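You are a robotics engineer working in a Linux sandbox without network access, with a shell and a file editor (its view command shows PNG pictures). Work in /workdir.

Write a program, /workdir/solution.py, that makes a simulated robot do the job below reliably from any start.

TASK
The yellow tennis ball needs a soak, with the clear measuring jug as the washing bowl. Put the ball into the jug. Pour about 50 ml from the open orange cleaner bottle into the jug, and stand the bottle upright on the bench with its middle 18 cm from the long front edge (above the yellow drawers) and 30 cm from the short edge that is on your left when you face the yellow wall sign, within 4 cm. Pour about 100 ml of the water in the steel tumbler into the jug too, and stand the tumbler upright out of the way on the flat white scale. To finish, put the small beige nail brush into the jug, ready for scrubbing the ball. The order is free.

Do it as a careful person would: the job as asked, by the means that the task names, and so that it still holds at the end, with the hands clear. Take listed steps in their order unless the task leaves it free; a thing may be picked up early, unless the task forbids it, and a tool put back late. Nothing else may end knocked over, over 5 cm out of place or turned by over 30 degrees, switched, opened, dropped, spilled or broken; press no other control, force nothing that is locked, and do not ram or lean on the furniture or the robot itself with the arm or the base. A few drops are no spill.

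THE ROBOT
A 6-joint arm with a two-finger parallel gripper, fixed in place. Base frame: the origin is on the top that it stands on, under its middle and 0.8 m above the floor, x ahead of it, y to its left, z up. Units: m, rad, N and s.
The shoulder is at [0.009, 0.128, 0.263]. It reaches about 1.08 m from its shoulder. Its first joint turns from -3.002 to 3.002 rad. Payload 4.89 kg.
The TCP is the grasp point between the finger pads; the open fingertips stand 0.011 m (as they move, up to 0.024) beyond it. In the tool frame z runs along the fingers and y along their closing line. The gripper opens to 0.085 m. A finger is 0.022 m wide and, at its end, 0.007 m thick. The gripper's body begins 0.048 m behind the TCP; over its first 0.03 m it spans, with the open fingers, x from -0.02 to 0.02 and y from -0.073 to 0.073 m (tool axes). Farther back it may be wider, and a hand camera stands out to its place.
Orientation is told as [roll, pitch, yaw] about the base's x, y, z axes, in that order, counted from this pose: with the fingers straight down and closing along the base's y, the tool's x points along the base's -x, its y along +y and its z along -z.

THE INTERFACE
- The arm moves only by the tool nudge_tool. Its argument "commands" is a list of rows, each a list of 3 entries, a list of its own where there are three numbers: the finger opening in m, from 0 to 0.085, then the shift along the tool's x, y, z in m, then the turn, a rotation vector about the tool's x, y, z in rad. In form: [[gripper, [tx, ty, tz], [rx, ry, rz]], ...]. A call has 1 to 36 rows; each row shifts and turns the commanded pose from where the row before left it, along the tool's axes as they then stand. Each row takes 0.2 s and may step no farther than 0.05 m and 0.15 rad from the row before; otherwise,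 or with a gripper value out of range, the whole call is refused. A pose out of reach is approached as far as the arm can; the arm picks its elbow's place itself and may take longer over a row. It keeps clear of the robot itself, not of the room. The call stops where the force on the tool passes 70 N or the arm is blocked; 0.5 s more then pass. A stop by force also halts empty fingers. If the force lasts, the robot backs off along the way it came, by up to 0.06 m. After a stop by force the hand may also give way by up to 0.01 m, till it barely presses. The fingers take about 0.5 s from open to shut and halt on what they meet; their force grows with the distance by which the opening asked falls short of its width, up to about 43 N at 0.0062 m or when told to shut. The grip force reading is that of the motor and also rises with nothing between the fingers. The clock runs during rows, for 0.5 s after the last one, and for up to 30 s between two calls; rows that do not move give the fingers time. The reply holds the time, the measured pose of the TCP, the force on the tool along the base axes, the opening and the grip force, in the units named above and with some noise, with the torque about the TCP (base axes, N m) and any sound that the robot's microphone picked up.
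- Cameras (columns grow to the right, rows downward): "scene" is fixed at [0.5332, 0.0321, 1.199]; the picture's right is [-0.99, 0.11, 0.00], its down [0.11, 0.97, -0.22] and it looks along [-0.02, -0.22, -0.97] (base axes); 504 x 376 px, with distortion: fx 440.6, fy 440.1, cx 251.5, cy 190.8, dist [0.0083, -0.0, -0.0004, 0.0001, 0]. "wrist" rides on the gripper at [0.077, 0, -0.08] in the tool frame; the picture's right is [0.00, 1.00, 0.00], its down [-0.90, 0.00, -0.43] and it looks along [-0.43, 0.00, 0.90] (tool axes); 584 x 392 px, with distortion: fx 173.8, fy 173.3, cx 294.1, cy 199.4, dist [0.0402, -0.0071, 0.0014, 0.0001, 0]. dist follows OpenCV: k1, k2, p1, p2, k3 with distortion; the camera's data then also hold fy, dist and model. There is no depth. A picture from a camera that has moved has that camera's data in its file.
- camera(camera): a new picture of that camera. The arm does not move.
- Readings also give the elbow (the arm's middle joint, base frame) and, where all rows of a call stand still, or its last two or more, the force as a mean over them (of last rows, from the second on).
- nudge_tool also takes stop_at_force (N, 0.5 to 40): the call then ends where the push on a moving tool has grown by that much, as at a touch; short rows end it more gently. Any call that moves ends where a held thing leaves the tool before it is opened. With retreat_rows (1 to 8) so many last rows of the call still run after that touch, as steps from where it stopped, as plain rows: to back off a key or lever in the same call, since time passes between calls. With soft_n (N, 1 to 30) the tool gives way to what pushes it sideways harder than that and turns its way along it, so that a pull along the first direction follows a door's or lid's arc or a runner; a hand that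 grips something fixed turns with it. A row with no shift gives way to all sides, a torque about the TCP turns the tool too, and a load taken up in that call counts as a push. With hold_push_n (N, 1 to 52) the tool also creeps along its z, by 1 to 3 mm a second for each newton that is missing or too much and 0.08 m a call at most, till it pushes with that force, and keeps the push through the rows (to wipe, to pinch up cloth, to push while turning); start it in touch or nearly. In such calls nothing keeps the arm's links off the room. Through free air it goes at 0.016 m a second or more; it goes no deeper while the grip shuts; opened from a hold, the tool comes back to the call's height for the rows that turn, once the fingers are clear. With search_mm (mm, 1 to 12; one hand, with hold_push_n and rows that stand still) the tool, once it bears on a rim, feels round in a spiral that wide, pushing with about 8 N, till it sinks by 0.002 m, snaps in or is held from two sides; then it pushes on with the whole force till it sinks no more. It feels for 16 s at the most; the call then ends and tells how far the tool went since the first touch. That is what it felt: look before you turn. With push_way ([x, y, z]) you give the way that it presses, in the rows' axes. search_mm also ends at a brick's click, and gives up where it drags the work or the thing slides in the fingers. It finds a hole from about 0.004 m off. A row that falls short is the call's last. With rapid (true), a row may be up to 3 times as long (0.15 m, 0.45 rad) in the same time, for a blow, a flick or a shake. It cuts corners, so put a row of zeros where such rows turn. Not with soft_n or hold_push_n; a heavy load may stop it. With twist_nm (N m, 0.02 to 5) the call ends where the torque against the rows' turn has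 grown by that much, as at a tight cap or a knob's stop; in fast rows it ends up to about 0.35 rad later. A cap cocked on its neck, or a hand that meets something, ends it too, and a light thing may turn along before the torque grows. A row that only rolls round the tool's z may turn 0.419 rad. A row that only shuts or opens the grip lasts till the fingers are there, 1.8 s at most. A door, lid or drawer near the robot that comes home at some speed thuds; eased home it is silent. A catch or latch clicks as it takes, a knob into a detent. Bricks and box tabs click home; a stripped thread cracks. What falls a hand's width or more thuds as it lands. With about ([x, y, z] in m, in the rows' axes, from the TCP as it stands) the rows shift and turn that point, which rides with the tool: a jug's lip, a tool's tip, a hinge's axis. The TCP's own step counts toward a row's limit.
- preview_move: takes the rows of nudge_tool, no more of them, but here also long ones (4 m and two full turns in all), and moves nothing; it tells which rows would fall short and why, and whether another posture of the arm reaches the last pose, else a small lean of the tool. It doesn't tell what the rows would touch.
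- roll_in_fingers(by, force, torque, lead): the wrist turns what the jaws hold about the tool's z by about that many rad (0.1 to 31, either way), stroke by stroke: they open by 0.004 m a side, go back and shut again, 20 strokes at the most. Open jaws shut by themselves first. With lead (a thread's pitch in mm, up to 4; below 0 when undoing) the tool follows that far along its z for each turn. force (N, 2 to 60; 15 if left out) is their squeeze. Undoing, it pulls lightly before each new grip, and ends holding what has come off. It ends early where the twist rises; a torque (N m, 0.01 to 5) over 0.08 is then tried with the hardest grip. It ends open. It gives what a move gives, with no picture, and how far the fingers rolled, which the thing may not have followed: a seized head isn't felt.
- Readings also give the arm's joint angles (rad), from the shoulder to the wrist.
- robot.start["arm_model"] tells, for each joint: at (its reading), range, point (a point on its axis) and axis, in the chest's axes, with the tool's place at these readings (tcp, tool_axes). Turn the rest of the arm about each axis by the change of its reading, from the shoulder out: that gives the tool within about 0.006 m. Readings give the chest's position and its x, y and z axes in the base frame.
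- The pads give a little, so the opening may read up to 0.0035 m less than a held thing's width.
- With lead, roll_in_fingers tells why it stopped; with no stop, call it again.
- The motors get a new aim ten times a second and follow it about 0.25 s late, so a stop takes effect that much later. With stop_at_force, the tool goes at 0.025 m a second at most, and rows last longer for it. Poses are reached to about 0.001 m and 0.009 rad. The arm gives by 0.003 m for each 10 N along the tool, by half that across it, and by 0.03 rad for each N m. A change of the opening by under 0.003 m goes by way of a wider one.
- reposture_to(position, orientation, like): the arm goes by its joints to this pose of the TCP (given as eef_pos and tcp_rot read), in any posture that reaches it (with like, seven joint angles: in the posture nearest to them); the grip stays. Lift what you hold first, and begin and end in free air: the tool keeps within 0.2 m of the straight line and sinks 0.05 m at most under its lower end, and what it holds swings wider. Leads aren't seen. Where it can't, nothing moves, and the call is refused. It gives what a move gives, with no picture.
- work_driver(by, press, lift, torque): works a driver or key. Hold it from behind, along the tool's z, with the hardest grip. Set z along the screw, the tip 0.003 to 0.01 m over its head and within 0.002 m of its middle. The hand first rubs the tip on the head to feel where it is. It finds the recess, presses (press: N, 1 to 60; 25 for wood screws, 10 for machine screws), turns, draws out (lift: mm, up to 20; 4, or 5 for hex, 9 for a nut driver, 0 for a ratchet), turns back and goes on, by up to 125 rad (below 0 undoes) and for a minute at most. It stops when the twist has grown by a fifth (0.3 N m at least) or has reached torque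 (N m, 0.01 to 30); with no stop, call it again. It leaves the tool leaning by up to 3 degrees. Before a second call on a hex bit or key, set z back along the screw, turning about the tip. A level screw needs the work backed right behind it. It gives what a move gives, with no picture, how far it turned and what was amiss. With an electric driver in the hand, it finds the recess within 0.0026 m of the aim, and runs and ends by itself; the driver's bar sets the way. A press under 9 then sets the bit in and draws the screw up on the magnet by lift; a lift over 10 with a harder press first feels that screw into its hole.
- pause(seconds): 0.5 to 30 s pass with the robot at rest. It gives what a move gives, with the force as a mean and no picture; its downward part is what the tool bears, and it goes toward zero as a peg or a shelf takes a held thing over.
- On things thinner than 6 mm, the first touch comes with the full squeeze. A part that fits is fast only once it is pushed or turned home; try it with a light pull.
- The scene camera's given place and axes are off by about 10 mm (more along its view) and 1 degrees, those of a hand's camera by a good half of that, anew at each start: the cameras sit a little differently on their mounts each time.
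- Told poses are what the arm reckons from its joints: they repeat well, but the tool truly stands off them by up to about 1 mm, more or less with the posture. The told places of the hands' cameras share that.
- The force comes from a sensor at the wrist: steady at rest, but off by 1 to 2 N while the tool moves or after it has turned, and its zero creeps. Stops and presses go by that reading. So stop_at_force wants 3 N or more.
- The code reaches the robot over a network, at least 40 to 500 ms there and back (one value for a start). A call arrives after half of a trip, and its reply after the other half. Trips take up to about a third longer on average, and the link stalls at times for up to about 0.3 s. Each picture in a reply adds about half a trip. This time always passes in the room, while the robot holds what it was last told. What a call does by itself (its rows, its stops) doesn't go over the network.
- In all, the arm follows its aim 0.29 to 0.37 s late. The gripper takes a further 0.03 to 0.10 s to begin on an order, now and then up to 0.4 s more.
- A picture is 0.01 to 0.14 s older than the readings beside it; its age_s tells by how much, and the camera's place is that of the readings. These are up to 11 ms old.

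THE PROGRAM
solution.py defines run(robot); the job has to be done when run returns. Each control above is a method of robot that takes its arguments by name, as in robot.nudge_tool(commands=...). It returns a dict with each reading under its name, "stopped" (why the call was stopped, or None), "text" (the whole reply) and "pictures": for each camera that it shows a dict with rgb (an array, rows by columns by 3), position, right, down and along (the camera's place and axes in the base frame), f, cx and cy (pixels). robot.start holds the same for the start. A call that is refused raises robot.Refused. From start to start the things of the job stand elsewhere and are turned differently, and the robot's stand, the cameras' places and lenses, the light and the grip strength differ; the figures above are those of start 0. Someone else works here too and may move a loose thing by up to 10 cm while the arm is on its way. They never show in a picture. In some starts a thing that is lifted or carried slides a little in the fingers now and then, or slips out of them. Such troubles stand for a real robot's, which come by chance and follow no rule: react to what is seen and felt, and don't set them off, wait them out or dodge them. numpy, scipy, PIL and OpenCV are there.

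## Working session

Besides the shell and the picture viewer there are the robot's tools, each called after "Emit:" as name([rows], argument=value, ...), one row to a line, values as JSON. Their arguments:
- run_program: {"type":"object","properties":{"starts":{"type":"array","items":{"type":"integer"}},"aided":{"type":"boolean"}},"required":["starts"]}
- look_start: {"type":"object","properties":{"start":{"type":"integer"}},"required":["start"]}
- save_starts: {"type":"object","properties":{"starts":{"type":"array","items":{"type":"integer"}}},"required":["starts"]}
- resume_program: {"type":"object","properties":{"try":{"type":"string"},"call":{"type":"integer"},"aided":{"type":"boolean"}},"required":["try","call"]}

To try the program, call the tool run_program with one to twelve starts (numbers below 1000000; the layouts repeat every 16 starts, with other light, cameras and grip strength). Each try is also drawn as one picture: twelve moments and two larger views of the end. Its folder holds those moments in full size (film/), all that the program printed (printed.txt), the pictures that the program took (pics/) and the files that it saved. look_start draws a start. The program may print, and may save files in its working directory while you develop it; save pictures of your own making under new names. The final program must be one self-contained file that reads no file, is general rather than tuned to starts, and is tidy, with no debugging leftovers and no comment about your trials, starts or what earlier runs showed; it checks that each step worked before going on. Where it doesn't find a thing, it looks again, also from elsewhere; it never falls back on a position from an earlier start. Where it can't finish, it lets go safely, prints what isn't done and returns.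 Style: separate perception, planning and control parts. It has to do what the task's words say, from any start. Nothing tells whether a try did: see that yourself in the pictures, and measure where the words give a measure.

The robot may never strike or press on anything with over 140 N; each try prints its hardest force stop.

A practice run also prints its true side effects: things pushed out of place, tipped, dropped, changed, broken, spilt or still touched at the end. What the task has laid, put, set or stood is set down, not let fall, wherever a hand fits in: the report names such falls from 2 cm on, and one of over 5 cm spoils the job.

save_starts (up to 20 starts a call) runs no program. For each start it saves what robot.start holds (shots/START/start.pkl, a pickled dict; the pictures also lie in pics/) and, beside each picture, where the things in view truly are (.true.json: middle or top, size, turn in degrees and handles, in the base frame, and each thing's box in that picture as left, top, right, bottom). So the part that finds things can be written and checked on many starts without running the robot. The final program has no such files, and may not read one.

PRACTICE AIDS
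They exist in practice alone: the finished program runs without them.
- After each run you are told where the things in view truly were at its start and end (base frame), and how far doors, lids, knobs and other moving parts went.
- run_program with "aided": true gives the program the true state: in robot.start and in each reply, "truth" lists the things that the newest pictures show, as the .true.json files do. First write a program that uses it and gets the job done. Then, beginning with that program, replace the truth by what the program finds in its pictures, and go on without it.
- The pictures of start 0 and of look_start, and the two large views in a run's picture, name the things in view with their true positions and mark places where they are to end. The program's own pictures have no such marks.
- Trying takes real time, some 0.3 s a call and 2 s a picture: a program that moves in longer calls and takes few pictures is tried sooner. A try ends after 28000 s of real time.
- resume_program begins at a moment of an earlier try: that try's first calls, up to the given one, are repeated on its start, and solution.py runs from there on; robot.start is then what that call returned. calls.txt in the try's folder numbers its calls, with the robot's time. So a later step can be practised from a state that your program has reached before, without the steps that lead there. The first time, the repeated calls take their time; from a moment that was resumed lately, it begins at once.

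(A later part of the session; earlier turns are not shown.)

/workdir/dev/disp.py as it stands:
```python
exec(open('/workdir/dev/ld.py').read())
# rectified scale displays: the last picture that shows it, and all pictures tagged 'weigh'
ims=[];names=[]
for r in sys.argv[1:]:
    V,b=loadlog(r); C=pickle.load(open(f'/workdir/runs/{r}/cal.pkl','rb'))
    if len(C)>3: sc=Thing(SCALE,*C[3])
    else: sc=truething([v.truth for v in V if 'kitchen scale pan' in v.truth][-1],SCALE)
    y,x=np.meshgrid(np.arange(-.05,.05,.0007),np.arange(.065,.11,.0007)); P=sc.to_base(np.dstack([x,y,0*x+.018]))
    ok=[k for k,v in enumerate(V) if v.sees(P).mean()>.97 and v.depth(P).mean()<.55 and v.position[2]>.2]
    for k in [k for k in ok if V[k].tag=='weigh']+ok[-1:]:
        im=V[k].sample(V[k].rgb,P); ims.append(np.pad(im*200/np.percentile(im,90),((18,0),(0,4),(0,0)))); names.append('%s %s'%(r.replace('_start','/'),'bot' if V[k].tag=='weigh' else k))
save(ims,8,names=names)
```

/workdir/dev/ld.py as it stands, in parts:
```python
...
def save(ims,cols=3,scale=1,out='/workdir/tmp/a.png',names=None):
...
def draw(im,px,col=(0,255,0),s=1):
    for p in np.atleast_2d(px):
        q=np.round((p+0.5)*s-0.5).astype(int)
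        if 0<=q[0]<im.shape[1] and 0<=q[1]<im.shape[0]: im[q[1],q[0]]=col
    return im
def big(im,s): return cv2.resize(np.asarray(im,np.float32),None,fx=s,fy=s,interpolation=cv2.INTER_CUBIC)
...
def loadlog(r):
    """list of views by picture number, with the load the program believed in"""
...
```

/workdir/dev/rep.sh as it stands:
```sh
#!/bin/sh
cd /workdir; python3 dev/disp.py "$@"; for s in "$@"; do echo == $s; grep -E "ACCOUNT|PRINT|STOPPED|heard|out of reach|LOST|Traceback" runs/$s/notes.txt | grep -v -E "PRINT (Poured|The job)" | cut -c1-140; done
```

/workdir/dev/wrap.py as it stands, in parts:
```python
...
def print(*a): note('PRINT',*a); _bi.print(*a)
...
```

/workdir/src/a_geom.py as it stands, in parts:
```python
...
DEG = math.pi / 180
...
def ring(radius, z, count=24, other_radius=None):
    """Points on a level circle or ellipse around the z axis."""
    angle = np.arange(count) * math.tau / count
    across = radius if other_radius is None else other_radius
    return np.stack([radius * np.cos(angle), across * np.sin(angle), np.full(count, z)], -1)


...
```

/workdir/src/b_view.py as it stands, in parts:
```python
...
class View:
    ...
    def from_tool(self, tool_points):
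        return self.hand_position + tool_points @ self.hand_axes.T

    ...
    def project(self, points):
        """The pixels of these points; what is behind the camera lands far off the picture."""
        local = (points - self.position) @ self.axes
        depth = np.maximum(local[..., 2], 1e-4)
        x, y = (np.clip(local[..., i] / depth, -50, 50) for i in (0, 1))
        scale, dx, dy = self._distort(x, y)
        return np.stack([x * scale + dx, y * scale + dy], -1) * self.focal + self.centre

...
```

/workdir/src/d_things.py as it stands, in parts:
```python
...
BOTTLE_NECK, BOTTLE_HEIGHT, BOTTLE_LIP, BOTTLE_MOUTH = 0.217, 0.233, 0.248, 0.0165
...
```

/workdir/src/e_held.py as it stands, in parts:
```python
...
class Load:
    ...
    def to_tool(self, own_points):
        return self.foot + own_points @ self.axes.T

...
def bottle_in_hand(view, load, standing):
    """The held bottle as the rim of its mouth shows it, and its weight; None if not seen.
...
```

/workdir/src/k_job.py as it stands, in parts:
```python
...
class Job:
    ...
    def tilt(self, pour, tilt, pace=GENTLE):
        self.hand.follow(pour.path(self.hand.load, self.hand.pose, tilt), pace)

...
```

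Emit:
run_program(starts=[40,47,43,44,45,34,51,36], aided=true)

```text
start 40: the program ran to its end; ended at 605 s after 308 calls; force stops 0; side effects: none; picture: runs/031_start40/film.png
truly, at the start (base frame, m): tennis ball middle [0.544, 0.101, 0.033], turned -47.0 degrees; measuring jug middle [0.72, -0.035, 0.073], turned 90.0 degrees; cleaner bottle middle [0.546, -0.091, 0.124], turned 106.0 degrees; cleaning bench top top [0.53, -0.24, 0.0], turned 90.0 degrees; steel tumbler middle [0.442, -0.05, 0.053], turned 162.0 degrees; kitchen scale pan top [0.35, -0.518, 0.018], turned -180.0 degrees; nail brush middle [0.256, 0.049, 0.017], turned -88.0 degrees; short five kilo dumbbell middle [0.47, -0.26, 0.073], turned -180.0 degrees; short two and a half kilo dumbbell middle [0.23, -0.26, 0.059], turned -180.0 degrees; kitchen scale tare button middle [0.295, -0.414, 0.019], slid to -0.0 (shut 0.0, open 0.002)
truly, at the end (base frame, m): tennis ball middle [0.72, -0.067, 0.037], turned -37.0 degrees; measuring jug middle [0.72, -0.035, 0.073], turned 90.0 degrees; cleaner bottle middle [0.933, -0.051, 0.124], turned 60.0 degrees; cleaning bench top top [0.53, -0.24, 0.0], turned 90.0 degrees; steel tumbler middle [0.347, -0.517, 0.071], turned -179.0 degrees; kitchen scale pan top [0.35, -0.518, 0.018], turned -180.0 degrees; nail brush middle [0.719, -0.048, 0.084], turned -90.0 degrees; spray bottle trigger middle [0.67, -0.483, 0.225], turned to -0.0 degrees (shut 0.0, open 20.0); kitchen scale tare button middle [0.295, -0.414, 0.019], slid to -0.0 (shut 0.0, open 0.002); short five kilo dumbbell middle [0.47, -0.26, 0.073], turned -180.0 degrees; kitchen scale middle [0.35, -0.5, 0.009], turned -180.0 degrees; short two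 and a half kilo dumbbell middle [0.23, -0.26, 0.059], turned -180.0 degrees; surface spray bottle middle [0.67, -0.52, 0.135], turned -90.0 degrees
truly, parts that move: kitchen scale tare button slides from 0 (shut) to 2 (open) mm: -0 at the start, -0 to -0 on the way, -0 at the end; spray bottle trigger turns from 0 (shut) to 20 (open) degrees: -0 at the start, -0 to -0 on the way, -0 at the end; dial turns from 0 (shut) to 355 (open) degrees: 0 at the start, 0 to 0 on the way, 0 at the end; bench wipes pack lid turns from 0 (shut) to 150 (open) degrees: -0 at the start, -0 to -0 on the way, -0 at the end; right bench drawer slides from 0 (shut) to 360 (open) mm: 0 at the start, 0 to 0 on the way, 0 at the end; middle bench drawer slides from 0 (shut) to 360 (open) mm: 0 at the start, 0 to 0 on the way, 0 at the end
Poured about 49 ml of cleaner.
Poured about 97 ml of water.
The job is done.

start 47: the program ran to its end; ended at 857 s after 417 calls; force stops 0; side effects: none; picture: runs/031_start47/film.png
truly, at the start (base frame, m): tennis ball middle [0.523, 0.054, 0.033], turned -21.0 degrees; measuring jug middle [0.72, -0.035, 0.073], turned 90.0 degrees; cleaner bottle middle [0.559, -0.079, 0.124], turned -125.0 degrees; cleaning bench top top [0.53, -0.24, 0.0], turned 90.0 degrees; steel tumbler middle [0.437, -0.066, 0.053], turned 178.0 degrees; kitchen scale pan top [0.35, -0.518, 0.018], turned -180.0 degrees; nail brush middle [0.243, -0.023, 0.017], turned -114.0 degrees; short five kilo dumbbell middle [0.47, -0.26, 0.073], turned -180.0 degrees; short two and a half kilo dumbbell middle [0.23, -0.26, 0.059], turned -180.0 degrees; spray bottle trigger middle [0.67, -0.483, 0.225], turned to -0.0 degrees (shut 0.0, open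 20.0)
truly, at the end (base frame, m): tennis ball middle [0.715, -0.065, 0.037], turned -20.0 degrees; measuring jug middle [0.72, -0.035, 0.073], turned 90.0 degrees; cleaner bottle middle [0.922, -0.051, 0.124], turned 64.0 degrees; cleaning bench top top [0.53, -0.24, 0.0], turned 90.0 degrees; steel tumbler middle [0.352, -0.514, 0.071], turned 178.0 degrees; kitchen scale pan top [0.35, -0.518, 0.018], turned -180.0 degrees; nail brush middle [0.718, -0.047, 0.084], turned -112.0 degrees; spray bottle trigger middle [0.67, -0.483, 0.225], turned to -0.0 degrees (shut 0.0, open 20.0); kitchen scale tare button middle [0.295, -0.414, 0.019], slid to -0.0 (shut 0.0, open 0.002); short five kilo dumbbell middle [0.47, -0.26, 0.073], turned -180.0 degrees; kitchen scale middle [0.35, -0.5, 0.009], turned -180.0 degrees; short two and a half kilo dumbbell middle [0.23, -0.26, 0.059], turned -180.0 degrees; surface spray bottle middle [0.67, -0.52, 0.135], turned -90.0 degrees
truly, parts that move: spray bottle trigger turns from 0 (shut) to 20 (open) degrees: -0 at the start, -0 to -0 on the way, -0 at the end; kitchen scale tare button slides from 0 (shut) to 2 (open) mm: -0 at the start, -0 to -0 on the way, -0 at the end; dial turns from 0 (shut) to 355 (open) degrees: 0 at the start, 0 to 0 on the way, 0 at the end; right bench drawer slides from 0 (shut) to 360 (open) mm: 0 at the start, 0 to 0 on the way, 0 at the end; bench wipes pack lid turns from 0 (shut) to 150 (open) degrees: -0 at the start, -0 to -0 on the way, -0 at the end
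Trying again, since the cleaner does not show in the bottle.
Trying again, since the bottle does not show where it was.
Trying again, since the cleaner does not show in the bottle.
Trying again, since the bottle does not show where it was.
Poured about 55 ml of cleaner.
Trying again, since the bottle does not show where it was.
Poured about 98 ml of water.
The job is done.

start 43: the program ran to its end; ended at 639 s after 284 calls; force stops 0; side effects: none; picture: runs/031_start43/film.png
truly, at the start (base frame, m): tennis ball middle [0.782, 0.11, 0.033], turned 16.0 degrees; measuring jug middle [0.771, -0.055, 0.073], turned 32.0 degrees; cleaner bottle middle [0.585, -0.08, 0.124], turned 104.0 degrees; cleaning bench top top [0.58, -0.24, 0.0], turned 90.0 degrees; steel tumbler middle [0.375, 0.047, 0.053], turned 173.0 degrees; kitchen scale pan top [0.4, -0.518, 0.018], turned -180.0 degrees; nail brush middle [0.601, 0.063, 0.017], turned 174.0 degrees
truly, at the end (base frame, m): tennis ball middle [0.761, -0.062, 0.037], turned 16.0 degrees; measuring jug middle [0.771, -0.055, 0.073], turned 31.0 degrees; cleaner bottle middle [0.974, -0.039, 0.124], turned 61.0 degrees; cleaning bench top top [0.58, -0.24, 0.0], turned 90.0 degrees; steel tumbler middle [0.401, -0.514, 0.071], turned -47.0 degrees; kitchen scale pan top [0.4, -0.518, 0.018], turned -180.0 degrees; nail brush middle [0.756, -0.062, 0.087], turned 170.0 degrees; kitchen scale tare button middle [0.345, -0.414, 0.019], slid to -0.0 (shut 0.0, open 0.002); kitchen scale middle [0.4, -0.5, 0.009], turned -180.0 degrees; short two and a half kilo dumbbell middle [0.28, -0.26, 0.059], turned -180.0 degrees; dial middle [0.08, -0.53, 0.048], turned to 0.0 degrees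 (shut 0.0, open 355.0); short five kilo dumbbell middle [0.52, -0.26, 0.073], turned -180.0 degrees; kitchen timer middle [0.08, -0.53, 0.017], turned -180.0 degrees
truly, parts that move: kitchen scale tare button slides from 0 (shut) to 2 (open) mm: -0 at the start, -0 to -0 on the way, -0 at the end; bench wipes pack lid turns from 0 (shut) to 150 (open) degrees: -0 at the start, -0 to -0 on the way, -0 at the end; dial turns from 0 (shut) to 355 (open) degrees: 0 at the start, 0 to 0 on the way, 0 at the end; spray bottle trigger turns from 0 (shut) to 20 (open) degrees: -0 at the start, -0 to -0 on the way, -0 at the end
Poured about 49 ml of cleaner.
Poured about 97 ml of water.
The job is done.

start 44: the program ran to its end; ended at 570 s after 282 calls; force stops 0; side effects: none; picture: runs/031_start44/film.png
truly, at the start (base frame, m): tennis ball middle [0.581, 0.077, 0.033], turned 50.0 degrees; measuring jug middle [0.77, -0.035, 0.073], turned 90.0 degrees; cleaner bottle middle [0.6, -0.08, 0.124], turned 90.0 degrees; cleaning bench top top [0.58, -0.24, 0.0], turned 90.0 degrees; steel tumbler middle [0.406, -0.015, 0.053], turned -149.0 degrees; kitchen scale pan top [0.4, -0.518, 0.018], turned -180.0 degrees; nail brush middle [0.513, -0.047, 0.017], turned -77.0 degrees
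truly, at the end (base frame, m): tennis ball middle [0.767, -0.048, 0.037], turned 49.0 degrees; measuring jug middle [0.77, -0.035, 0.073], turned 90.0 degrees; cleaner bottle middle [0.971, -0.038, 0.124], turned -121.0 degrees; cleaning bench top top [0.58, -0.24, 0.0], turned 90.0 degrees; steel tumbler middle [0.402, -0.514, 0.071], turned 11.0 degrees; kitchen scale pan top [0.4, -0.518, 0.018], turned 180.0 degrees; nail brush middle [0.77, -0.054, 0.087], turned -80.0 degrees; kitchen scale tare button middle [0.345, -0.414, 0.019], slid to -0.0 (shut 0.0, open 0.002); kitchen scale middle [0.4, -0.5, 0.009], turned 180.0 degrees; short two and a half kilo dumbbell middle [0.28, -0.26, 0.059], turned -180.0 degrees; short five kilo dumbbell middle [0.52, -0.26, 0.073], turned -180.0 degrees; dial middle [0.08, -0.53, 0.048], turned to 0.0 degrees (shut 0.0, open 355.0)
truly, parts that move: kitchen scale tare button slides from 0 (shut) to 2 (open) mm: -0 at the start, -0 to -0 on the way, -0 at the end; bench wipes pack lid turns from 0 (shut) to 150 (open) degrees: -0 at the start, -0 to -0 on the way, -0 at the end; dial turns from 0 (shut) to 355 (open) degrees: 0 at the start, 0 to 0 on the way, 0 at the end; spray bottle trigger turns from 0 (shut) to 20 (open) degrees: -0 at the start, -0 to -0 on the way, -0 at the end; middle bench drawer slides from 0 (shut) to 360 (open) mm: 0 at the start, 0 to 0 on the way, 0 at the end
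Poured about 48 ml of cleaner.
Poured about 97 ml of water.
The job is done.

start 45: the program ran to its end; ended at 688 s after 303 calls; force stops 0; side effects: none; picture: runs/031_start45/film.png
truly, at the start (base frame, m): tennis ball middle [0.6, 0.064, 0.033], turned 138.0 degrees; measuring jug middle [0.755, -0.047, 0.073], turned -93.0 degrees; cleaner bottle middle [0.6, -0.08, 0.124], turned 90.0 degrees; cleaning bench top top [0.58, -0.24, 0.0], turned 90.0 degrees; steel tumbler middle [0.298, -0.11, 0.053], turned -107.0 degrees; kitchen scale pan top [0.4, -0.518, 0.018], turned -180.0 degrees; nail brush middle [0.43, 0.078, 0.017], turned 47.0 degrees
truly, at the end (base frame, m): tennis ball middle [0.757, -0.031, 0.037], turned 137.0 degrees; measuring jug middle [0.755, -0.047, 0.073], turned -93.0 degrees; cleaner bottle middle [0.979, -0.044, 0.124], turned -121.0 degrees; cleaning bench top top [0.58, -0.24, 0.0], turned 90.0 degrees; steel tumbler middle [0.4, -0.518, 0.071], turned -97.0 degrees; kitchen scale pan top [0.4, -0.518, 0.018], turned 180.0 degrees; nail brush middle [0.758, -0.038, 0.087], turned 49.0 degrees; kitchen scale tare button middle [0.345, -0.414, 0.019], slid to -0.0 (shut 0.0, open 0.002); kitchen scale middle [0.4, -0.5, 0.009], turned 180.0 degrees; short two and a half kilo dumbbell middle [0.28, -0.26, 0.059], turned -180.0 degrees; short five kilo dumbbell middle [0.52, -0.26, 0.073], turned -180.0 degrees; dial middle [0.08, -0.53, 0.048], turned to 0.0 degrees (shut 0.0, open 355.0)
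truly, parts that move: kitchen scale tare button slides from 0 (shut) to 2 (open) mm: -0 at the start, -0 to -0 on the way, -0 at the end; bench wipes pack lid turns from 0 (shut) to 150 (open) degrees: -0 at the start, -0 to -0 on the way, -0 at the end; spray bottle trigger turns from 0 (shut) to 20 (open) degrees: -0 at the start, -0 to -0 on the way, -0 at the end; dial turns from 0 (shut) to 355 (open) degrees: 0 at the start, 0 to 0 on the way, 0 at the end
Poured about 54 ml of cleaner.
Poured about 97 ml of water.
The job is done.

start 34: the program ran to its end; ended at 422 s after 228 calls; force stops 0; side effects: none; picture: runs/031_start34/film.png
truly, at the start (base frame, m): tennis ball middle [0.576, 0.041, 0.033], turned -76.0 degrees; measuring jug middle [0.72, -0.035, 0.073], turned 90.0 degrees; cleaner bottle middle [0.544, -0.066, 0.124], turned 35.0 degrees; cleaning bench top top [0.53, -0.24, 0.0], turned 90.0 degrees; steel tumbler middle [0.371, 0.016, 0.053], turned -174.0 degrees; kitchen scale pan top [0.35, -0.518, 0.018], turned -180.0 degrees; nail brush middle [0.422, -0.098, 0.017], turned 20.0 degrees
truly, at the end (base frame, m): tennis ball middle [0.716, -0.055, 0.037], turned -71.0 degrees; measuring jug middle [0.72, -0.035, 0.073], turned 90.0 degrees; cleaner bottle middle [0.928, -0.047, 0.124], turned -114.0 degrees; cleaning bench top top [0.53, -0.24, 0.0], turned 90.0 degrees; steel tumbler middle [0.355, -0.515, 0.071], turned -35.0 degrees; kitchen scale pan top [0.35, -0.518, 0.018], turned -180.0 degrees; nail brush middle [0.716, -0.038, 0.085], turned 12.0 degrees; spray bottle trigger middle [0.67, -0.483, 0.225], turned to -0.0 degrees (shut 0.0, open 20.0); short five kilo dumbbell middle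 [0.47, -0.26, 0.073], turned -180.0 degrees; kitchen scale tare button middle [0.295, -0.414, 0.019], slid to -0.0 (shut 0.0, open 0.002); kitchen scale middle [0.35, -0.5, 0.009], turned -180.0 degrees; short two and a half kilo dumbbell middle [0.23, -0.26, 0.059], turned -180.0 degrees; surface spray bottle middle [0.67, -0.52, 0.135], turned -90.0 degrees
truly, parts that move: kitchen scale tare button slides from 0 (shut) to 2 (open) mm: -0 at the start, -0 to -0 on the way, -0 at the end; spray bottle trigger turns from 0 (shut) to 20 (open) degrees: -0 at the start, -0 to -0 on the way, -0 at the end; dial turns from 0 (shut) to 355 (open) degrees: 0 at the start, 0 to 0 on the way, 0 at the end
Poured about 80 ml of cleaner.
Poured about 97 ml of water.
Not done: pour the cleaner, since too much cleaner ran out.

start 51: the program ran to its end; ended at 596 s after 260 calls; force stops 0; side effects: none; picture: runs/031_start51/film.png
truly, at the start (base frame, m): tennis ball middle [0.524, 0.03, 0.033], turned -57.0 degrees; measuring jug middle [0.768, -0.034, 0.073], turned -94.0 degrees; cleaner bottle middle [0.611, -0.071, 0.124], turned 12.0 degrees; cleaning bench top top [0.58, -0.24, 0.0], turned 90.0 degrees; steel tumbler middle [0.282, 0.054, 0.053], turned 116.0 degrees; kitchen scale pan top [0.4, -0.518, 0.018], turned -180.0 degrees; nail brush middle [0.477, -0.103, 0.017], turned 6.0 degrees
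truly, at the end (base frame, m): tennis ball middle [0.758, -0.03, 0.037], turned -52.0 degrees; measuring jug middle [0.768, -0.034, 0.073], turned -94.0 degrees; cleaner bottle middle [0.98, -0.041, 0.124], turned -121.0 degrees; cleaning bench top top [0.58, -0.24, 0.0], turned 90.0 degrees; steel tumbler middle [0.403, -0.517, 0.071], turned -164.0 degrees; kitchen scale pan top [0.4, -0.518, 0.018], turned 180.0 degrees; nail brush middle [0.765, -0.006, 0.082], turned 5.0 degrees; kitchen scale tare button middle [0.345, -0.414, 0.019], slid to -0.0 (shut 0.0, open 0.002); kitchen scale middle [0.4, -0.5, 0.009], turned 180.0 degrees; short two and a half kilo dumbbell middle [0.28, -0.26, 0.059], turned -180.0 degrees; spray bottle trigger middle [0.72, -0.483, 0.225], turned to -0.0 degrees (shut 0.0, open 20.0); short five kilo dumbbell middle [0.52, -0.26, 0.073], turned -180.0 degrees; dial middle [0.08, -0.53, 0.048], turned to 0.0 degrees (shut 0.0, open 355.0)
truly, parts that move: kitchen scale tare button slides from 0 (shut) to 2 (open) mm: -0 at the start, -0 to -0 on the way, -0 at the end; bench wipes pack lid turns from 0 (shut) to 150 (open) degrees: -0 at the start, -0 to -0 on the way, -0 at the end; spray bottle trigger turns from 0 (shut) to 20 (open) degrees: -0 at the start, -0 to -0 on the way, -0 at the end; middle bench drawer slides from 0 (shut) to 360 (open) mm: 0 at the start, 0 to 0 on the way, 0 at the end; left bench drawer slides from 0 (shut) to 360 (open) mm: 0 at the start, 0 to 0 on the way, 0 at the end; dial turns from 0 (shut) to 355 (open) degrees: 0 at the start, 0 to 0 on the way, 0 at the end; right bench drawer slides from 0 (shut) to 360 (open) mm: 0 at the start, 0 to 0 on the way, 0 at the end
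Poured about 46 ml of cleaner.
Poured about 101 ml of water.
The job is done.

start 36: the program ran to its end; ended at 579 s after 266 calls; force stops 0; side effects: none; picture: runs/031_start36/film.png
truly, at the start (base frame, m): tennis ball middle [0.591, 0.075, 0.033], turned 47.0 degrees; measuring jug middle [0.77, -0.035, 0.073], turned 90.0 degrees; cleaner bottle middle [0.593, -0.068, 0.124], turned 17.0 degrees; cleaning bench top top [0.58, -0.24, 0.0], turned 90.0 degrees; steel tumbler middle [0.476, -0.078, 0.053], turned 102.0 degrees; kitchen scale pan top [0.4, -0.518, 0.018], turned -180.0 degrees; nail brush middle [0.269, 0.066, 0.017], turned -52.0 degrees; short five kilo dumbbell middle [0.52, -0.26, 0.073], turned -180.0 degrees
truly, at the end (base frame, m): tennis ball middle [0.755, -0.047, 0.037], turned 54.0 degrees; measuring jug middle [0.77, -0.035, 0.073], turned 90.0 degrees; cleaner bottle middle [0.977, -0.043, 0.124], turned -120.0 degrees; cleaning bench top top [0.58, -0.24, 0.0], turned 90.0 degrees; steel tumbler middle [0.399, -0.515, 0.071], turned 82.0 degrees; kitchen scale pan top [0.4, -0.518, 0.018], turned -180.0 degrees; nail brush middle [0.779, -0.041, 0.082], turned -56.0 degrees; kitchen scale tare button middle [0.345, -0.414, 0.019], slid to -0.0 (shut 0.0, open 0.002); kitchen scale middle [0.4, -0.5, 0.009], turned -180.0 degrees; short two and a half kilo dumbbell middle [0.28, -0.26, 0.059], turned -180.0 degrees; short five kilo dumbbell middle [0.52, -0.26, 0.073], turned -180.0 degrees; dial middle [0.08, -0.53, 0.048], turned to 0.0 degrees (shut 0.0, open 355.0)
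truly, parts that move: kitchen scale tare button slides from 0 (shut) to 2 (open) mm: -0 at the start, -0 to -0 on the way, -0 at the end; dial turns from 0 (shut) to 355 (open) degrees: 0 at the start, 0 to 0 on the way, 0 at the end; bench wipes pack lid turns from 0 (shut) to 150 (open) degrees: -0 at the start, -0 to -0 on the way, -0 at the end; spray bottle trigger turns from 0 (shut) to 20 (open) degrees: -0 at the start, -0 to -0 on the way, -0 at the end; right bench drawer slides from 0 (shut) to 360 (open) mm: 0 at the start, 0 to 0 on the way, 0 at the end; middle bench drawer slides from 0 (shut) to 360 (open) mm: 0 at the start, 0 to 0 on the way, 0 at the end
Poured about 52 ml of cleaner.
Poured about 96 ml of water.
The job is done.
```

```bash
cd /workdir; dev/rep.sh 031_start40 031_start47 031_start43 031_start44 031_start45 031_start34 031_start51 031_start36; grep -E "track|grasp bottle|ran |ACCOUNT" runs/031_start34/notes.txt | head -30 | cut -c1-130
```

```text
== 031_start40
105.5 c54 #25 ACCOUNT cleaner [379.7] full 386 left 386
149.5 c76 #35 ACCOUNT cleaner [] tilt 94.34 left 353 surplus 0 poured 32.6
193.9 c98 #45 ACCOUNT cleaner [] tilt 94.75 left 343 surplus 0 poured 42.6
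238.2 c120 #55 ACCOUNT cleaner [] tilt 95.01 left 337 surplus 0 poured 49.3
395.0 c197 #83 ACCOUNT water [154.8 154.3 150.6] full 155 left 155
423.9 c213 #90 ACCOUNT water [75.6 76.2 75.8] tilt 66.20 left 76 surplus -3.63 poured 78.8
459.0 c234 #99 ACCOUNT water [60.1 58.1 57.4] tilt 69.82 left 57.8 surplus -1.88 poured 97
== 031_start47
120.9 c56 #25 PRINT Trying again, since the cleaner does not show in the bottle.
160.5 c74 #29 PRINT Trying again, since the bottle does not show where it was.
239.8 c118 #49 PRINT Trying again, since the cleaner does not show in the bottle.
277.8 c136 #53 PRINT Trying again, since the bottle does not show where it was.
347.5 c178 #73 ACCOUNT cleaner [385.7 381.8 386. ] full 386 left 386
395.4 c200 #83 ACCOUNT cleaner [343.  348.2 336.7] tilt 94.37 left 346 surplus -7.06 poured 40.4
443.6 c222 #93 ACCOUNT cleaner [322.7 328.5 333.3] tilt 94.59 left 331 surplus -16.2 poured 55
566.3 c273 #109 PRINT Trying again, since the bottle does not show where it was.
634.1 c311 #128 ACCOUNT water [155.5 158.4 150.4] full 155 left 155
665.2 c327 #135 ACCOUNT water [75.2 73.2 76.3] tilt 67.82 left 74.2 surplus 3.75 poured 80.8
698.0 c343 #142 ACCOUNT water [58.6 53.3 54.8] tilt 70.74 left 56.7 surplus 1.84 poured 98.3
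== 031_start43
120.8 c55 #25 ACCOUNT cleaner [383.5 387.6 387.3] full 386 left 386
170.8 c77 #35 ACCOUNT cleaner [361.2 362.8 367.5] tilt 94.27 left 362 surplus 6.61 poured 24
221.0 c99 #45 ACCOUNT cleaner [337.6 329.6 340.4] tilt 95.32 left 337 surplus 7.65 poured 49.5
404.0 c177 #73 ACCOUNT water [156.4 157.6 152.1] full 155 left 155
435.5 c193 #80 ACCOUNT water [65.2 66.3 65.8] tilt 67.45 left 66.1 surplus -6.47 poured 88.9
468.3 c209 #87 ACCOUNT water [58.4 58.8 58.3] tilt 69.14 left 58.4 surplus -4.91 poured 96.6
== 031_start44
105.3 c54 #25 ACCOUNT cleaner [383.4 381.  380.9] full 383 left 383
150.4 c76 #35 ACCOUNT cleaner [342.  341.8 347.3] tilt 94.58 left 345 surplus -2.92 poured 38.8
195.8 c98 #45 ACCOUNT cleaner [329.4 335.4 335. ] tilt 94.88 left 335 surplus -4.91 poured 48.2
360.2 c176 #73 ACCOUNT water [154.  154.7 155.9] full 155 left 155
388.7 c192 #80 ACCOUNT water [68.8 69.9 69.6] tilt 67.32 left 69.8 surplus -3.48 poured 85.2
417.8 c208 #87 ACCOUNT water [61.3 58.1 57.5] tilt 69.67 left 57.8 surplus -2.62 poured 97.2
== 031_start45
111.8 c53 #25 ACCOUNT cleaner [399.  391.  382.1] full 386 left 386
161.8 c75 #35 ACCOUNT cleaner [366.1 373.2 373.9] tilt 94.30 left 370 surplus 15.2 poured 16.3
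212.1 c97 #45 ACCOUNT cleaner [349.7 351.5 359.4] tilt 95.46 left 351 surplus 25.1 poured 35.4
262.6 c119 #55 ACCOUNT cleaner [328.7 331.4 332.8] tilt 95.98 left 332 surplus 19.6 poured 53.9
447.1 c196 #83 ACCOUNT water [158.8 158.8 158. ] full 158 left 158
479.8 c212 #90 ACCOUNT water [81.9 83.4 84.4] tilt 66.10 left 82.7 surplus 2.52 poured 75.3
514.5 c228 #97 ACCOUNT water [61.5 61.4 61.2] tilt 70.10 left 61.3 surplus 3.12 poured 96.7
== 031_start34
 96.2 c54 #25 ACCOUNT cleaner [376.2 377.7 387.3] full 386 left 386
138.3 c76 #35 ACCOUNT cleaner [302.4 309.  298.1] tilt 94.83 left 306 surplus -35.6 poured 80.3
230.3 c122 #52 ACCOUNT water [155.  154.6 152.5] full 155 left 155
256.3 c138 #59 ACCOUNT water [75.1 74.9 75.7] tilt 67.18 left 75 surplus 0.973 poured 80
283.4 c154 #66 ACCOUNT water [56.8 56.9 58.3] tilt 70.18 left 57.6 surplus -0.125 poured 97.4
421.6 c228 #93 PRINT Not done: pour the cleaner, since too much cleaner ran out.
== 031_start51
114.3 c53 #25 ACCOUNT cleaner [381.7 383.4 387.8] full 386 left 386
165.2 c75 #35 ACCOUNT cleaner [341.5 339.4 337.5] tilt 94.35 left 340 surplus -12.8 poured 45.5
354.3 c153 #63 ACCOUNT water [154.4 154.8 152.2] full 155 left 155
386.6 c169 #70 ACCOUNT water [70.  71.8 72.8] tilt 67.13 left 72.3 surplus -2.01 poured 82.5
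419.9 c185 #77 ACCOUNT water [52.9 53.5 54.7] tilt 69.63 left 54.1 surplus -6.55 poured 101
== 031_start36
115.9 c54 #25 ACCOUNT cleaner [382.5 381.5 383.9] full 384 left 384
163.2 c76 #35 ACCOUNT cleaner [347.6 345.7 348.1] tilt 94.37 left 348 surplus -4.92 poured 36.1
210.8 c98 #45 ACCOUNT cleaner [331.2 331.4 337.3] tilt 94.97 left 332 surplus -5.67 poured 51.8
387.2 c176 #73 ACCOUNT water [156.7 156.5 157.6] full 156 left 156
419.0 c192 #80 ACCOUNT water [60.3 59.8 62.9] tilt 69.62 left 60.5 surplus -0.203 poured 96
 40.4 c23 #11 grasp bottle [215.8  58.    0. ] [  2.4   1.8 148. ]
 65.2 c34 #16 track lean 58.0 tilt 0.3 [ -5.    0.6 147.9] None 
 72.3 c37 #17 track lean 56.9 tilt 0.8 [ -4.9   1.  150.3] None 
 76.0 c39 #18 track lean 56.9 tilt 0.5 [ -4.9   0.9 150.3] None 
 83.8 c42 #19 track lean 56.9 tilt 49.7 [ -4.9   0.9 150.3] None 
 85.8 c44 #20 track lean 56.9 tilt 56.2 [ -4.9   0.9 150.3] None 
 87.9 c46 #21 track lean 56.9 tilt 61.7 [ -4.9   0.9 150.3] None 
 90.8 c48 #22 track lean 56.9 tilt 76.0 [ -4.9   0.9 150.3] None 
 92.8 c50 #23 track lean 56.9 tilt 82.3 [ -4.9   0.9 150.3] 376 
 94.5 c52 #24 track lean 56.9 tilt 83.7 [ -4.9   0.9 150.3] 378 
 96.2 c54 #25 track lean 56.9 tilt 86.2 [ -4.9   0.9 150.3] 387 
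 96.2 c54 #25 ACCOUNT cleaner [376.2 377.7 387.3] full 386 left 386
 97.8 c56 #26 track lean 56.9 tilt 86.5 [ -4.9   0.9 150.3] 387 
102.6 c59 #27 track lean 56.9 tilt 94.7 [ -4.9   1.  150.2] None 
105.3 c61 #28 track lean 56.9 tilt 94.7 [ -4.9   1.  150.3] None 
109.0 c63 #29 track lean 56.9 tilt 94.7 [ -4.9   1.  150.3] None 
113.7 c65 #30 track lean 56.9 tilt 94.8 [ -4.9   1.  150.3] None 
120.4 c67 #31 track lean 56.9 tilt 94.8 [ -4.9   1.  150.2] None 
129.1 c69 #32 track lean 56.9 tilt 94.8 [ -4.9   1.  150.2] None 
129.1 c69 #32 ran 230 aim 94.58 got 94.82
135.1 c72 #33 track lean 56.9 tilt 83.9 [ -4.9   0.9 150.3] 302 
136.7 c74 #34 track lean 56.9 tilt 82.5 [ -4.9   0.9 150.3] 309 
138.3 c76 #35 track lean 56.9 tilt 80.8 [ -4.9   1.  150.2] 298 
138.3 c76 #35 ACCOUNT cleaner [302.4 309.  298.1] tilt 94.83 left 306 surplus -35.6 poured 80.3
165.9 c83 #36 track lean 55.9 tilt 0.9 [ -4.8   0.9 152.9] None 
168.8 c85 #37 track lean 55.9 tilt 0.4 [ -4.8   0.9 152.9] None 
171.0 c87 #38 track lean 55.9 tilt 0.3 [ -4.8   1.  152.9] None 
208.2 c110 #47 track lean 35.0 tilt 0.2 [-1.8  0.6 77.3] None 
215.2 c113 #48 track lean 36.1 tilt 0.9 [-1.3  0.6 77.3] 159 
220.1 c115 #49 track lean 37.8 tilt 1.9 [-0.6  0.4 77.2] 153 
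```

View /workdir/tmp/a.png

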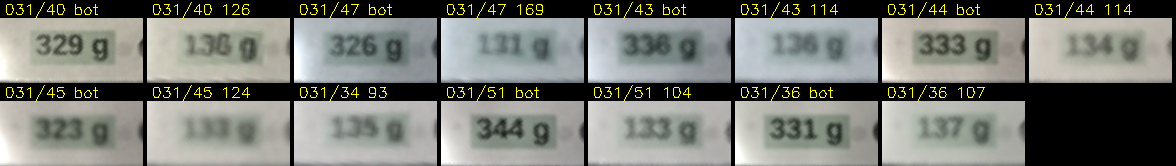

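```bash
cd /workdir; cat dev/show.py dev/t_g8.py | head -70; grep -E "track" runs/031_start40/notes.txt | sed -n '1,24p' | cut -c1-90; grep -E "track|watch|PRINT" runs/031_start47/notes.txt | sed -n '9,50p' | cut -c1-100
```

```text
exec(open('/workdir/dev/ld.py').read())
# show.py run scale cols k...
V,b=loadlog(sys.argv[1]); s=float(sys.argv[2]); ks=[int(k) for k in sys.argv[4:]]
save([V[k].rgb for k in ks],int(sys.argv[3]),s,names=ks)
exec(open('/workdir/dev/ld.py').read())
def data():
    for n,w,f,a,d in pickle.load(open('/workdir/tmp/tong.pkl','rb')):
        v=View.__new__(View); v.__dict__=d; v.rgb=v.rgb.astype(np.float32); yield n,w,Load(BOTTLE,f,a),v
def contour(v,L):
    r,g,b=cv2.split(cv2.GaussianBlur(big(v.rgb,2),(0,0),1.6)); m=np.zeros(r.shape,np.uint8)
    cv2.fillConvexPoly(m,((v.project(v.from_tool(L.to_tool(ring(BOTTLE_MOUTH-.001,BOTTLE_HEIGHT,60))))+.5)*2).astype(np.int32),1)
    blue=((b>r)&(m>0)).astype(np.uint8); blue=ndimage.binary_opening(blue,iterations=2).astype(np.uint8)
    cs,_=cv2.findContours(blue,cv2.RETR_EXTERNAL,cv2.CHAIN_APPROX_NONE)
    if not cs: return None
    c=max(cs,key=len)[:,0]; inner=ndimage.binary_erosion(m,iterations=4); c=c[inner[c[:,1],c[:,0]]]
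    return (c+.5)/2-.5
if __name__=='__main__':
    im=np.zeros((700,1400,3),np.uint8)
    for n,w,L,v in data():
        if not w: continue
        c=contour(v,L)
        if c is None or len(c)<20: continue
        t=L.tilt(v.hand_axes)/DEG; p=t-84; o=(28+(323-19.3*p-w)/(17.4-.3*p))/1000; tip=np.array([o,0,.2473-o/.541])
        z=v.from_tool(L.to_tool(tip))[2]; P=((v.on_plane(c,z)-v.hand_position)@v.hand_axes-L.foot)@L.axes
        a=.541*(.2473-P[:,2]); col=(255,80,80) if L.upright_lean<55*DEG else (80,255,80)
        draw(im,np.column_stack([350+P[:,1]*1e4,(0.225-P[:,2])*7e3]),col)
        b=np.abs(P[:,1])/np.sqrt(np.clip(1-(P[:,0]/np.minimum(a,.049))**2,1e-3,1)); k=np.abs(P[:,1])>.008
        draw(im,np.column_stack([750+b*1.5e4,(0.225-P[:,2])*7e3])[k],col)
    for b in (0,.01,.02,.03,.04): im[:,int(750+b*1.5e4)]=90
    for z in np.arange(.13,.225,.01): im[int((.225-z)*7e3)]=np.maximum(im[int((.225-z)*7e3)],60); cv2.putText(im,'%.2f'%z,(0,int((.225-z)*7e3)),0,.4,(255,255,0))
    save([im],1)
 73.2 c34 #16 track lean 58.0 tilt 0.2 [ -7.8  -2.  147.9] None 
 80.6 c37 #17 track lean 58.0 tilt 0.3 [ -7.8  -2.  147.9] None 
 83.9 c39 #18 track lean 58.0 tilt 0.3 [ -7.8  -1.9 147.9] None 
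 92.0 c42 #19 track lean 58.0 tilt 50.0 [ -7.8  -1.9 147.9] None 
 94.2 c44 #20 track lean 58.0 tilt 56.0 [ -7.8  -1.9 147.9] None 
 96.5 c46 #21 track lean 58.0 tilt 62.0 [ -7.8  -1.9 148. ] None 
 99.5 c48 #22 track lean 58.0 tilt 76.0 [ -7.8  -1.9 148. ] None 
101.7 c50 #23 track lean 58.0 tilt 82.2 [ -7.8  -1.9 148. ] None 
103.5 c52 #24 track lean 58.0 tilt 83.9 [ -7.8  -1.9 148. ] None 
105.5 c54 #25 track lean 58.0 tilt 85.9 [ -7.8  -1.9 148. ] 380 
107.4 c56 #26 track lean 58.0 tilt 86.6 [ -7.8  -1.9 148. ] 383 
112.5 c59 #27 track lean 58.0 tilt 94.5 [ -7.8  -1.9 148. ] None 
115.3 c61 #28 track lean 58.0 tilt 94.5 [ -7.8  -1.9 148. ] None 
119.2 c63 #29 track lean 57.9 tilt 94.4 [ -7.8  -1.9 148. ] None 
124.1 c65 #30 track lean 57.9 tilt 94.4 [ -7.8  -1.9 148. ] None 
130.9 c67 #31 track lean 57.9 tilt 94.4 [ -7.8  -1.9 148. ] None 
139.8 c69 #32 track lean 57.9 tilt 94.4 [ -7.8  -1.9 148. ] None 
146.0 c72 #33 track lean 57.8 tilt 84.3 [ -7.8  -1.9 148. ] None 
147.8 c74 #34 track lean 57.8 tilt 82.4 [ -7.8  -1.9 148. ] None 
149.5 c76 #35 track lean 57.8 tilt 81.1 [ -7.8  -1.9 148. ] None 
151.7 c78 #36 track lean 57.8 tilt 87.1 [ -7.8  -1.9 148. ] None 
156.7 c81 #37 track lean 57.8 tilt 94.8 [ -7.8  -1.9 148. ] None 
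159.6 c83 #38 track lean 57.8 tilt 94.8 [ -7.8  -1.9 148. ] None 
163.4 c85 #39 track lean 57.8 tilt 94.8 [ -7.8  -1.9 148. ] None 
 73.6 c34 #16 track lean 58.0 tilt 0.4 [ -5.2   2.4 146.4] None 
 81.4 c37 #17 track lean 57.9 tilt 0.1 [ -5.2   2.4 146.5] None 
 85.5 c39 #18 track lean 56.0 tilt 1.9 [ -5.    1.8 153.3] None 
 94.2 c42 #19 track lean 56.0 tilt 50.0 [ -5.    1.8 153.3] None 
 94.2 c42 #19 watch jug [-0.2  1.1] 0 0.355
 94.2 c42 #19 watch jug [0.8 0.9] 0 0.232
 96.8 c44 #20 track lean 55.9 tilt 56.1 [ -5.    1.8 153.4] None 
 96.8 c44 #20 watch jug [ 0.3 -0.6] 0 0.342
 96.8 c44 #20 watch jug [1.5 0.2] 0 0.229
 99.4 c46 #21 track lean 55.9 tilt 62.0 [ -5.    1.8 153.4] None 
 99.4 c46 #21 watch jug [-0.4 -0.8] 0 0.411
 99.4 c46 #21 watch jug [ 0.  -2.5] 0 0.43
102.8 c48 #22 track lean 55.9 tilt 75.9 [ -5.    1.8 153.4] None 
102.8 c48 #22 watch jug [0.4 0.2] 0 0.379
102.8 c48 #22 watch jug [4.  2.6] 0 0.0722
105.5 c50 #23 track lean 55.9 tilt 82.0 [ -5.    1.8 153.4] None 
105.5 c50 #23 watch jug [-0.5 -0.1] 0 0.442
105.5 c50 #23 watch jug [2.4 1. ] 0 0.0752
107.7 c52 #24 track lean 55.9 tilt 83.9 [ -5.    1.8 153.4] None 
107.7 c52 #24 watch jug [0. 0.] 0 None
109.9 c54 #25 track lean 55.9 tilt 86.1 [ -5.    1.8 153.4] None 
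109.9 c54 #25 watch jug [0. 0.] 0 None
120.9 c56 #25 PRINT Trying again, since the cleaner does not show in the bottle.
132.2 c61 #26 track lean 54.0 tilt 1.8 [ -4.8   1.9 157.1] None 
135.6 c63 #27 track lean 54.0 tilt 0.2 [ -4.8   1.8 157. ] None 
138.3 c65 #28 track lean 54.0 tilt 0.1 [ -4.8   1.8 157.1] None 
158.3 c73 #29 watch bottle [-4.5  8.6] -8.04 0.526
158.3 c73 #29 watch bottle [ 1.7 -0.9] 1.41 0.526
160.5 c74 #29 PRINT Trying again, since the bottle does not show where it was.
179.7 c87 #36 watch bottle [-1.9  2.4] 1.03 0.502
179.7 c87 #36 watch bottle [-7.7 -2.8] -15.4 0.32
182.5 c89 #37 watch bottle [-0.4  0.2] -1.47 0.527
182.5 c89 #37 watch bottle [ 4.9 -2.2] -11.7 0.525
185.1 c91 #38 watch bottle [ 0.3 -0.6] -6.18 0.443
185.1 c91 #38 watch bottle [ 0.1 -5.1] -4.54 0.439
188.1 c93 #39 watch bottle [-0.1 -0.4] -7.17 0.395
188.1 c93 #39 watch bottle [1.6 0.8] 1.61 0.394
192.7 c96 #40 track lean 58.0 tilt 0.3 [ -5.2   2.2 146.4] None 
200.6 c99 #41 track lean 57.4 tilt 0.6 [ -5.1   1.9 153.1] None 
204.5 c101 #42 track lean 57.4 tilt 0.1 [ -5.1   1.9 153.2] None 
213.1 c104 #43 track lean 57.3 tilt 49.7 [ -5.1   1.8 153.2] None 
213.1 c104 #43 watch jug [ 0.5 -4.5] 0 0.297
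```

```bash
cd /workdir; cat > dev/show3.py <<'E'
exec(open('/workdir/dev/ld.py').read())
# crops round the mouth with the gauge's line: show3.py run:k ...
ims=[];names=[];R={}
for a in sys.argv[1:]:
    r,k=a.split(':'); k=int(k)
    if r not in R: R[r]=loadlog(r)[0]
    v=R[r][k]; L,w=bottle_in_hand(v,v.load,False)
    im=big(v.rgb,2).copy()
    P=lambda p:v.project(v.from_tool(L.to_tool(p)))
    draw(im,P(ring(BOTTLE_MOUTH,BOTTLE_HEIGHT,120)),(0,255,0),2); draw(im,P(ring(BOTTLE_MOUTH,BOTTLE_NECK,60)),(255,255,255),2)
    o=np.arange(.04,.017,-.002); draw(im,P(np.column_stack([o,0*o,.2473-o/.541])),(255,0,255),2)
    c=(P(np.array([[0,0,BOTTLE_HEIGHT]]))[0]*2).astype(int); ims.append(im[max(c[1]-190,0):c[1]+130,c[0]-170:c[0]+170]*1.3)
    cam=((v.position-v.hand_position)@v.hand_axes-L.foot)@L.axes
    names.append('%s t%.1f w%s sl%.0f'%(a[9:],L.tilt(v.hand_axes)/DEG,w and round(w),math.atan2(-cam[0],cam[2]-BOTTLE_NECK)/DEG)); print(names[-1],(cam*1e3).round(1))
save(ims,4,names=names)
E
python3 dev/show3.py 031_start40:24 031_start40:25 031_start40:33 031_start40:53 031_start47:24 031_start47:25 031_start47:72 031_start47:91 031_start34:24 031_start34:33 031_start45:24 031_start45:53
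```

```text
40:24 t84.0 wNone sl48 [-37.3  -0.8 250.3]
40:25 t85.9 w379 sl48 [-37.3  -0.8 250.3]
40:33 t84.2 wNone sl48 [-37.   -0.7 250.4]
40:53 t83.8 wNone sl48 [-36.7  -0.7 250.5]
47:24 t84.1 wNone sl22 [-18.   -0.6 261.1]
47:25 t86.2 wNone sl22 [-18.   -0.6 261.1]
47:72 t84.0 w382 sl31 [-22.4  -0.3 253.8]
47:91 t84.0 w325 sl31 [-22.   -0.4 254.1]
34:24 t83.6 w377 sl33 [-26.9   2.  258.7]
34:33 t83.8 w302 sl33 [-26.9   2.  258.7]
45:24 t84.3 w391 sl37 [-30.1  -0.9 257.3]
45:53 t84.1 w329 sl36 [-29.1  -0.9 257.6]
```

View /workdir/tmp/a.png

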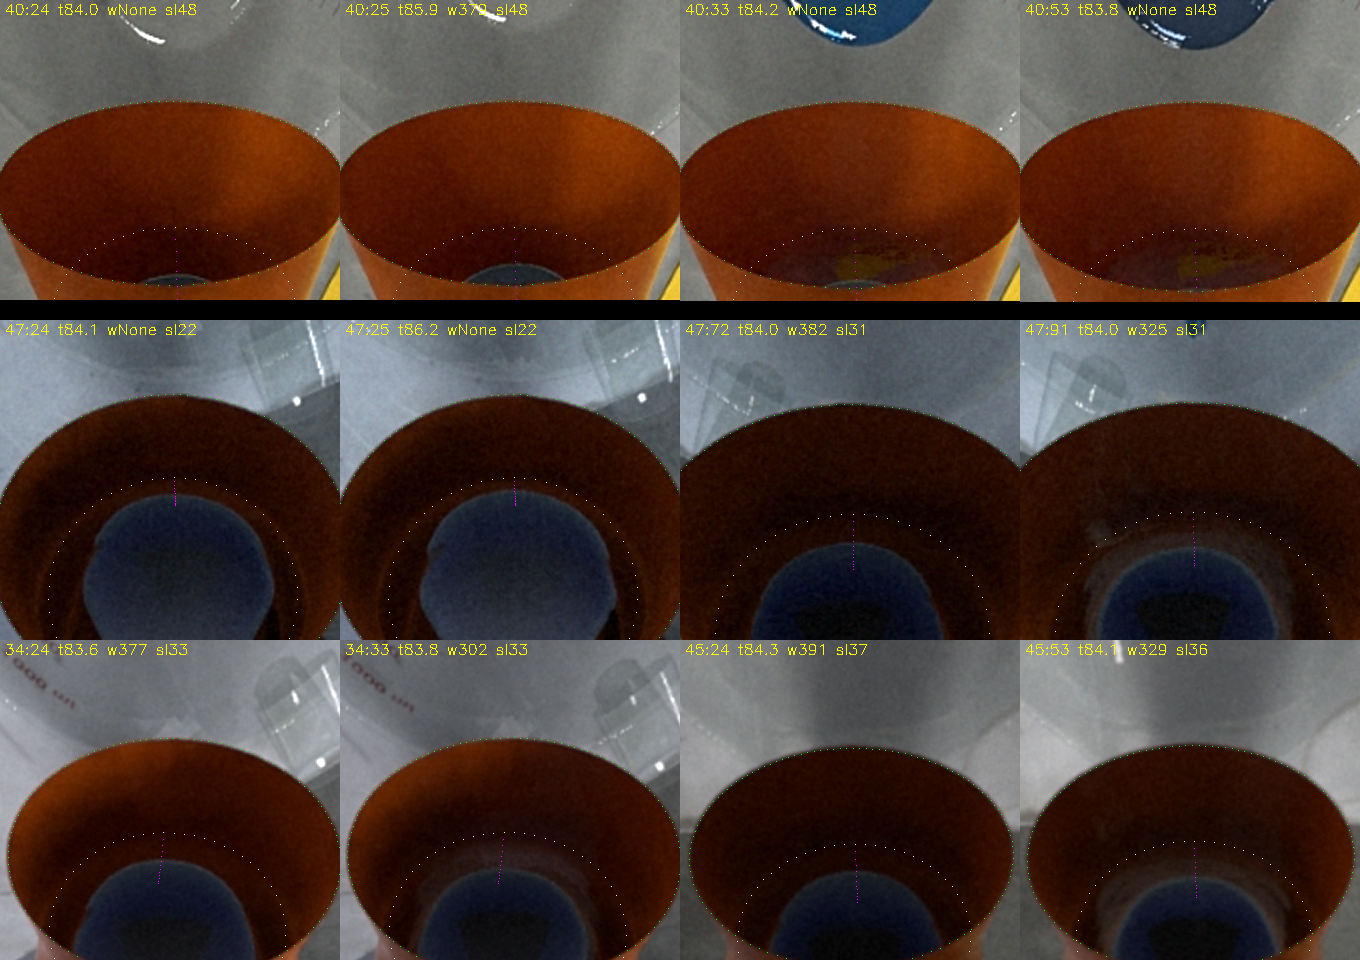

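```bash
cd /workdir; python3 dev/show3.py 031_start40:26 031_start40:27 031_start40:32 031_start40:52 031_start45:26 031_start45:27 031_start45:32 031_start45:52 031_start34:26 031_start34:27 031_start34:29 031_start34:32; ls runs | head -40 | tr '\n' ' '; ls tmp | tr '\n' ' '
```

```text
40:26 t86.6 w382 sl48 [-37.3  -0.8 250.3]
40:27 t94.5 wNone sl48 [-37.2  -0.8 250.3]
40:32 t94.4 wNone sl48 [-37.1  -0.7 250.4]
40:52 t95.1 wNone sl48 [-36.7  -0.7 250.5]
45:26 t86.5 w388 sl37 [-30.   -0.9 257.3]
45:27 t94.6 wNone sl37 [-29.9  -0.9 257.3]
45:32 t94.5 wNone sl36 [-29.7  -0.9 257.4]
45:52 t96.1 wNone sl36 [-29.1  -0.9 257.6]
34:26 t86.3 w388 sl33 [-26.9   2.  258.7]
34:27 t94.6 wNone sl33 [-26.9   2.1 258.6]
34:29 t94.6 wNone sl33 [-26.9   2.1 258.7]
34:32 t94.6 wNone sl33 [-26.9   2.1 258.6]
002_start1 003_start0 004_start0 004_start16 005_start0 006_start0 007_start0 008_start0 009_start0 010_start0 011_start0 011_start10 011_start11 011_start16 011_start2 011_start32 012_start10 013_start0 013_start1 013_start10 013_start11 013_start2 013_start3 013_start4 013_start5 013_start6 013_start7 013_start8 013_start9 014_start13 014_start14 014_start15 015_start0 015_start2 015_start3 015_start7 016_start3 017_start0 018_start0 018_start10 a.png b.png b1.txt bot.pkl botfit.pkl cal.pkl cont.pkl e.py e1.py edge.pkl fix0.npy jugw.pkl lay_013_start0.pkl lay_013_start1.pkl lay_013_start10.pkl lay_013_start11.pkl lay_013_start2.pkl lay_013_start3.pkl lay_013_start4.pkl lay_013_start5.pkl lay_013_start6.pkl lay_013_start7.pkl lay_013_start8.pkl lay_013_start9.pkl lay_014_start13.pkl lay_014_start14.pkl lay_014_start15.pkl mc.txt p.py plan.txt prof.pkl scenes0.png scenes1.png scenes2.png scenes3.png src_bak_0715 t.py tab.py tong.pkl v.py wr.pkl 
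```

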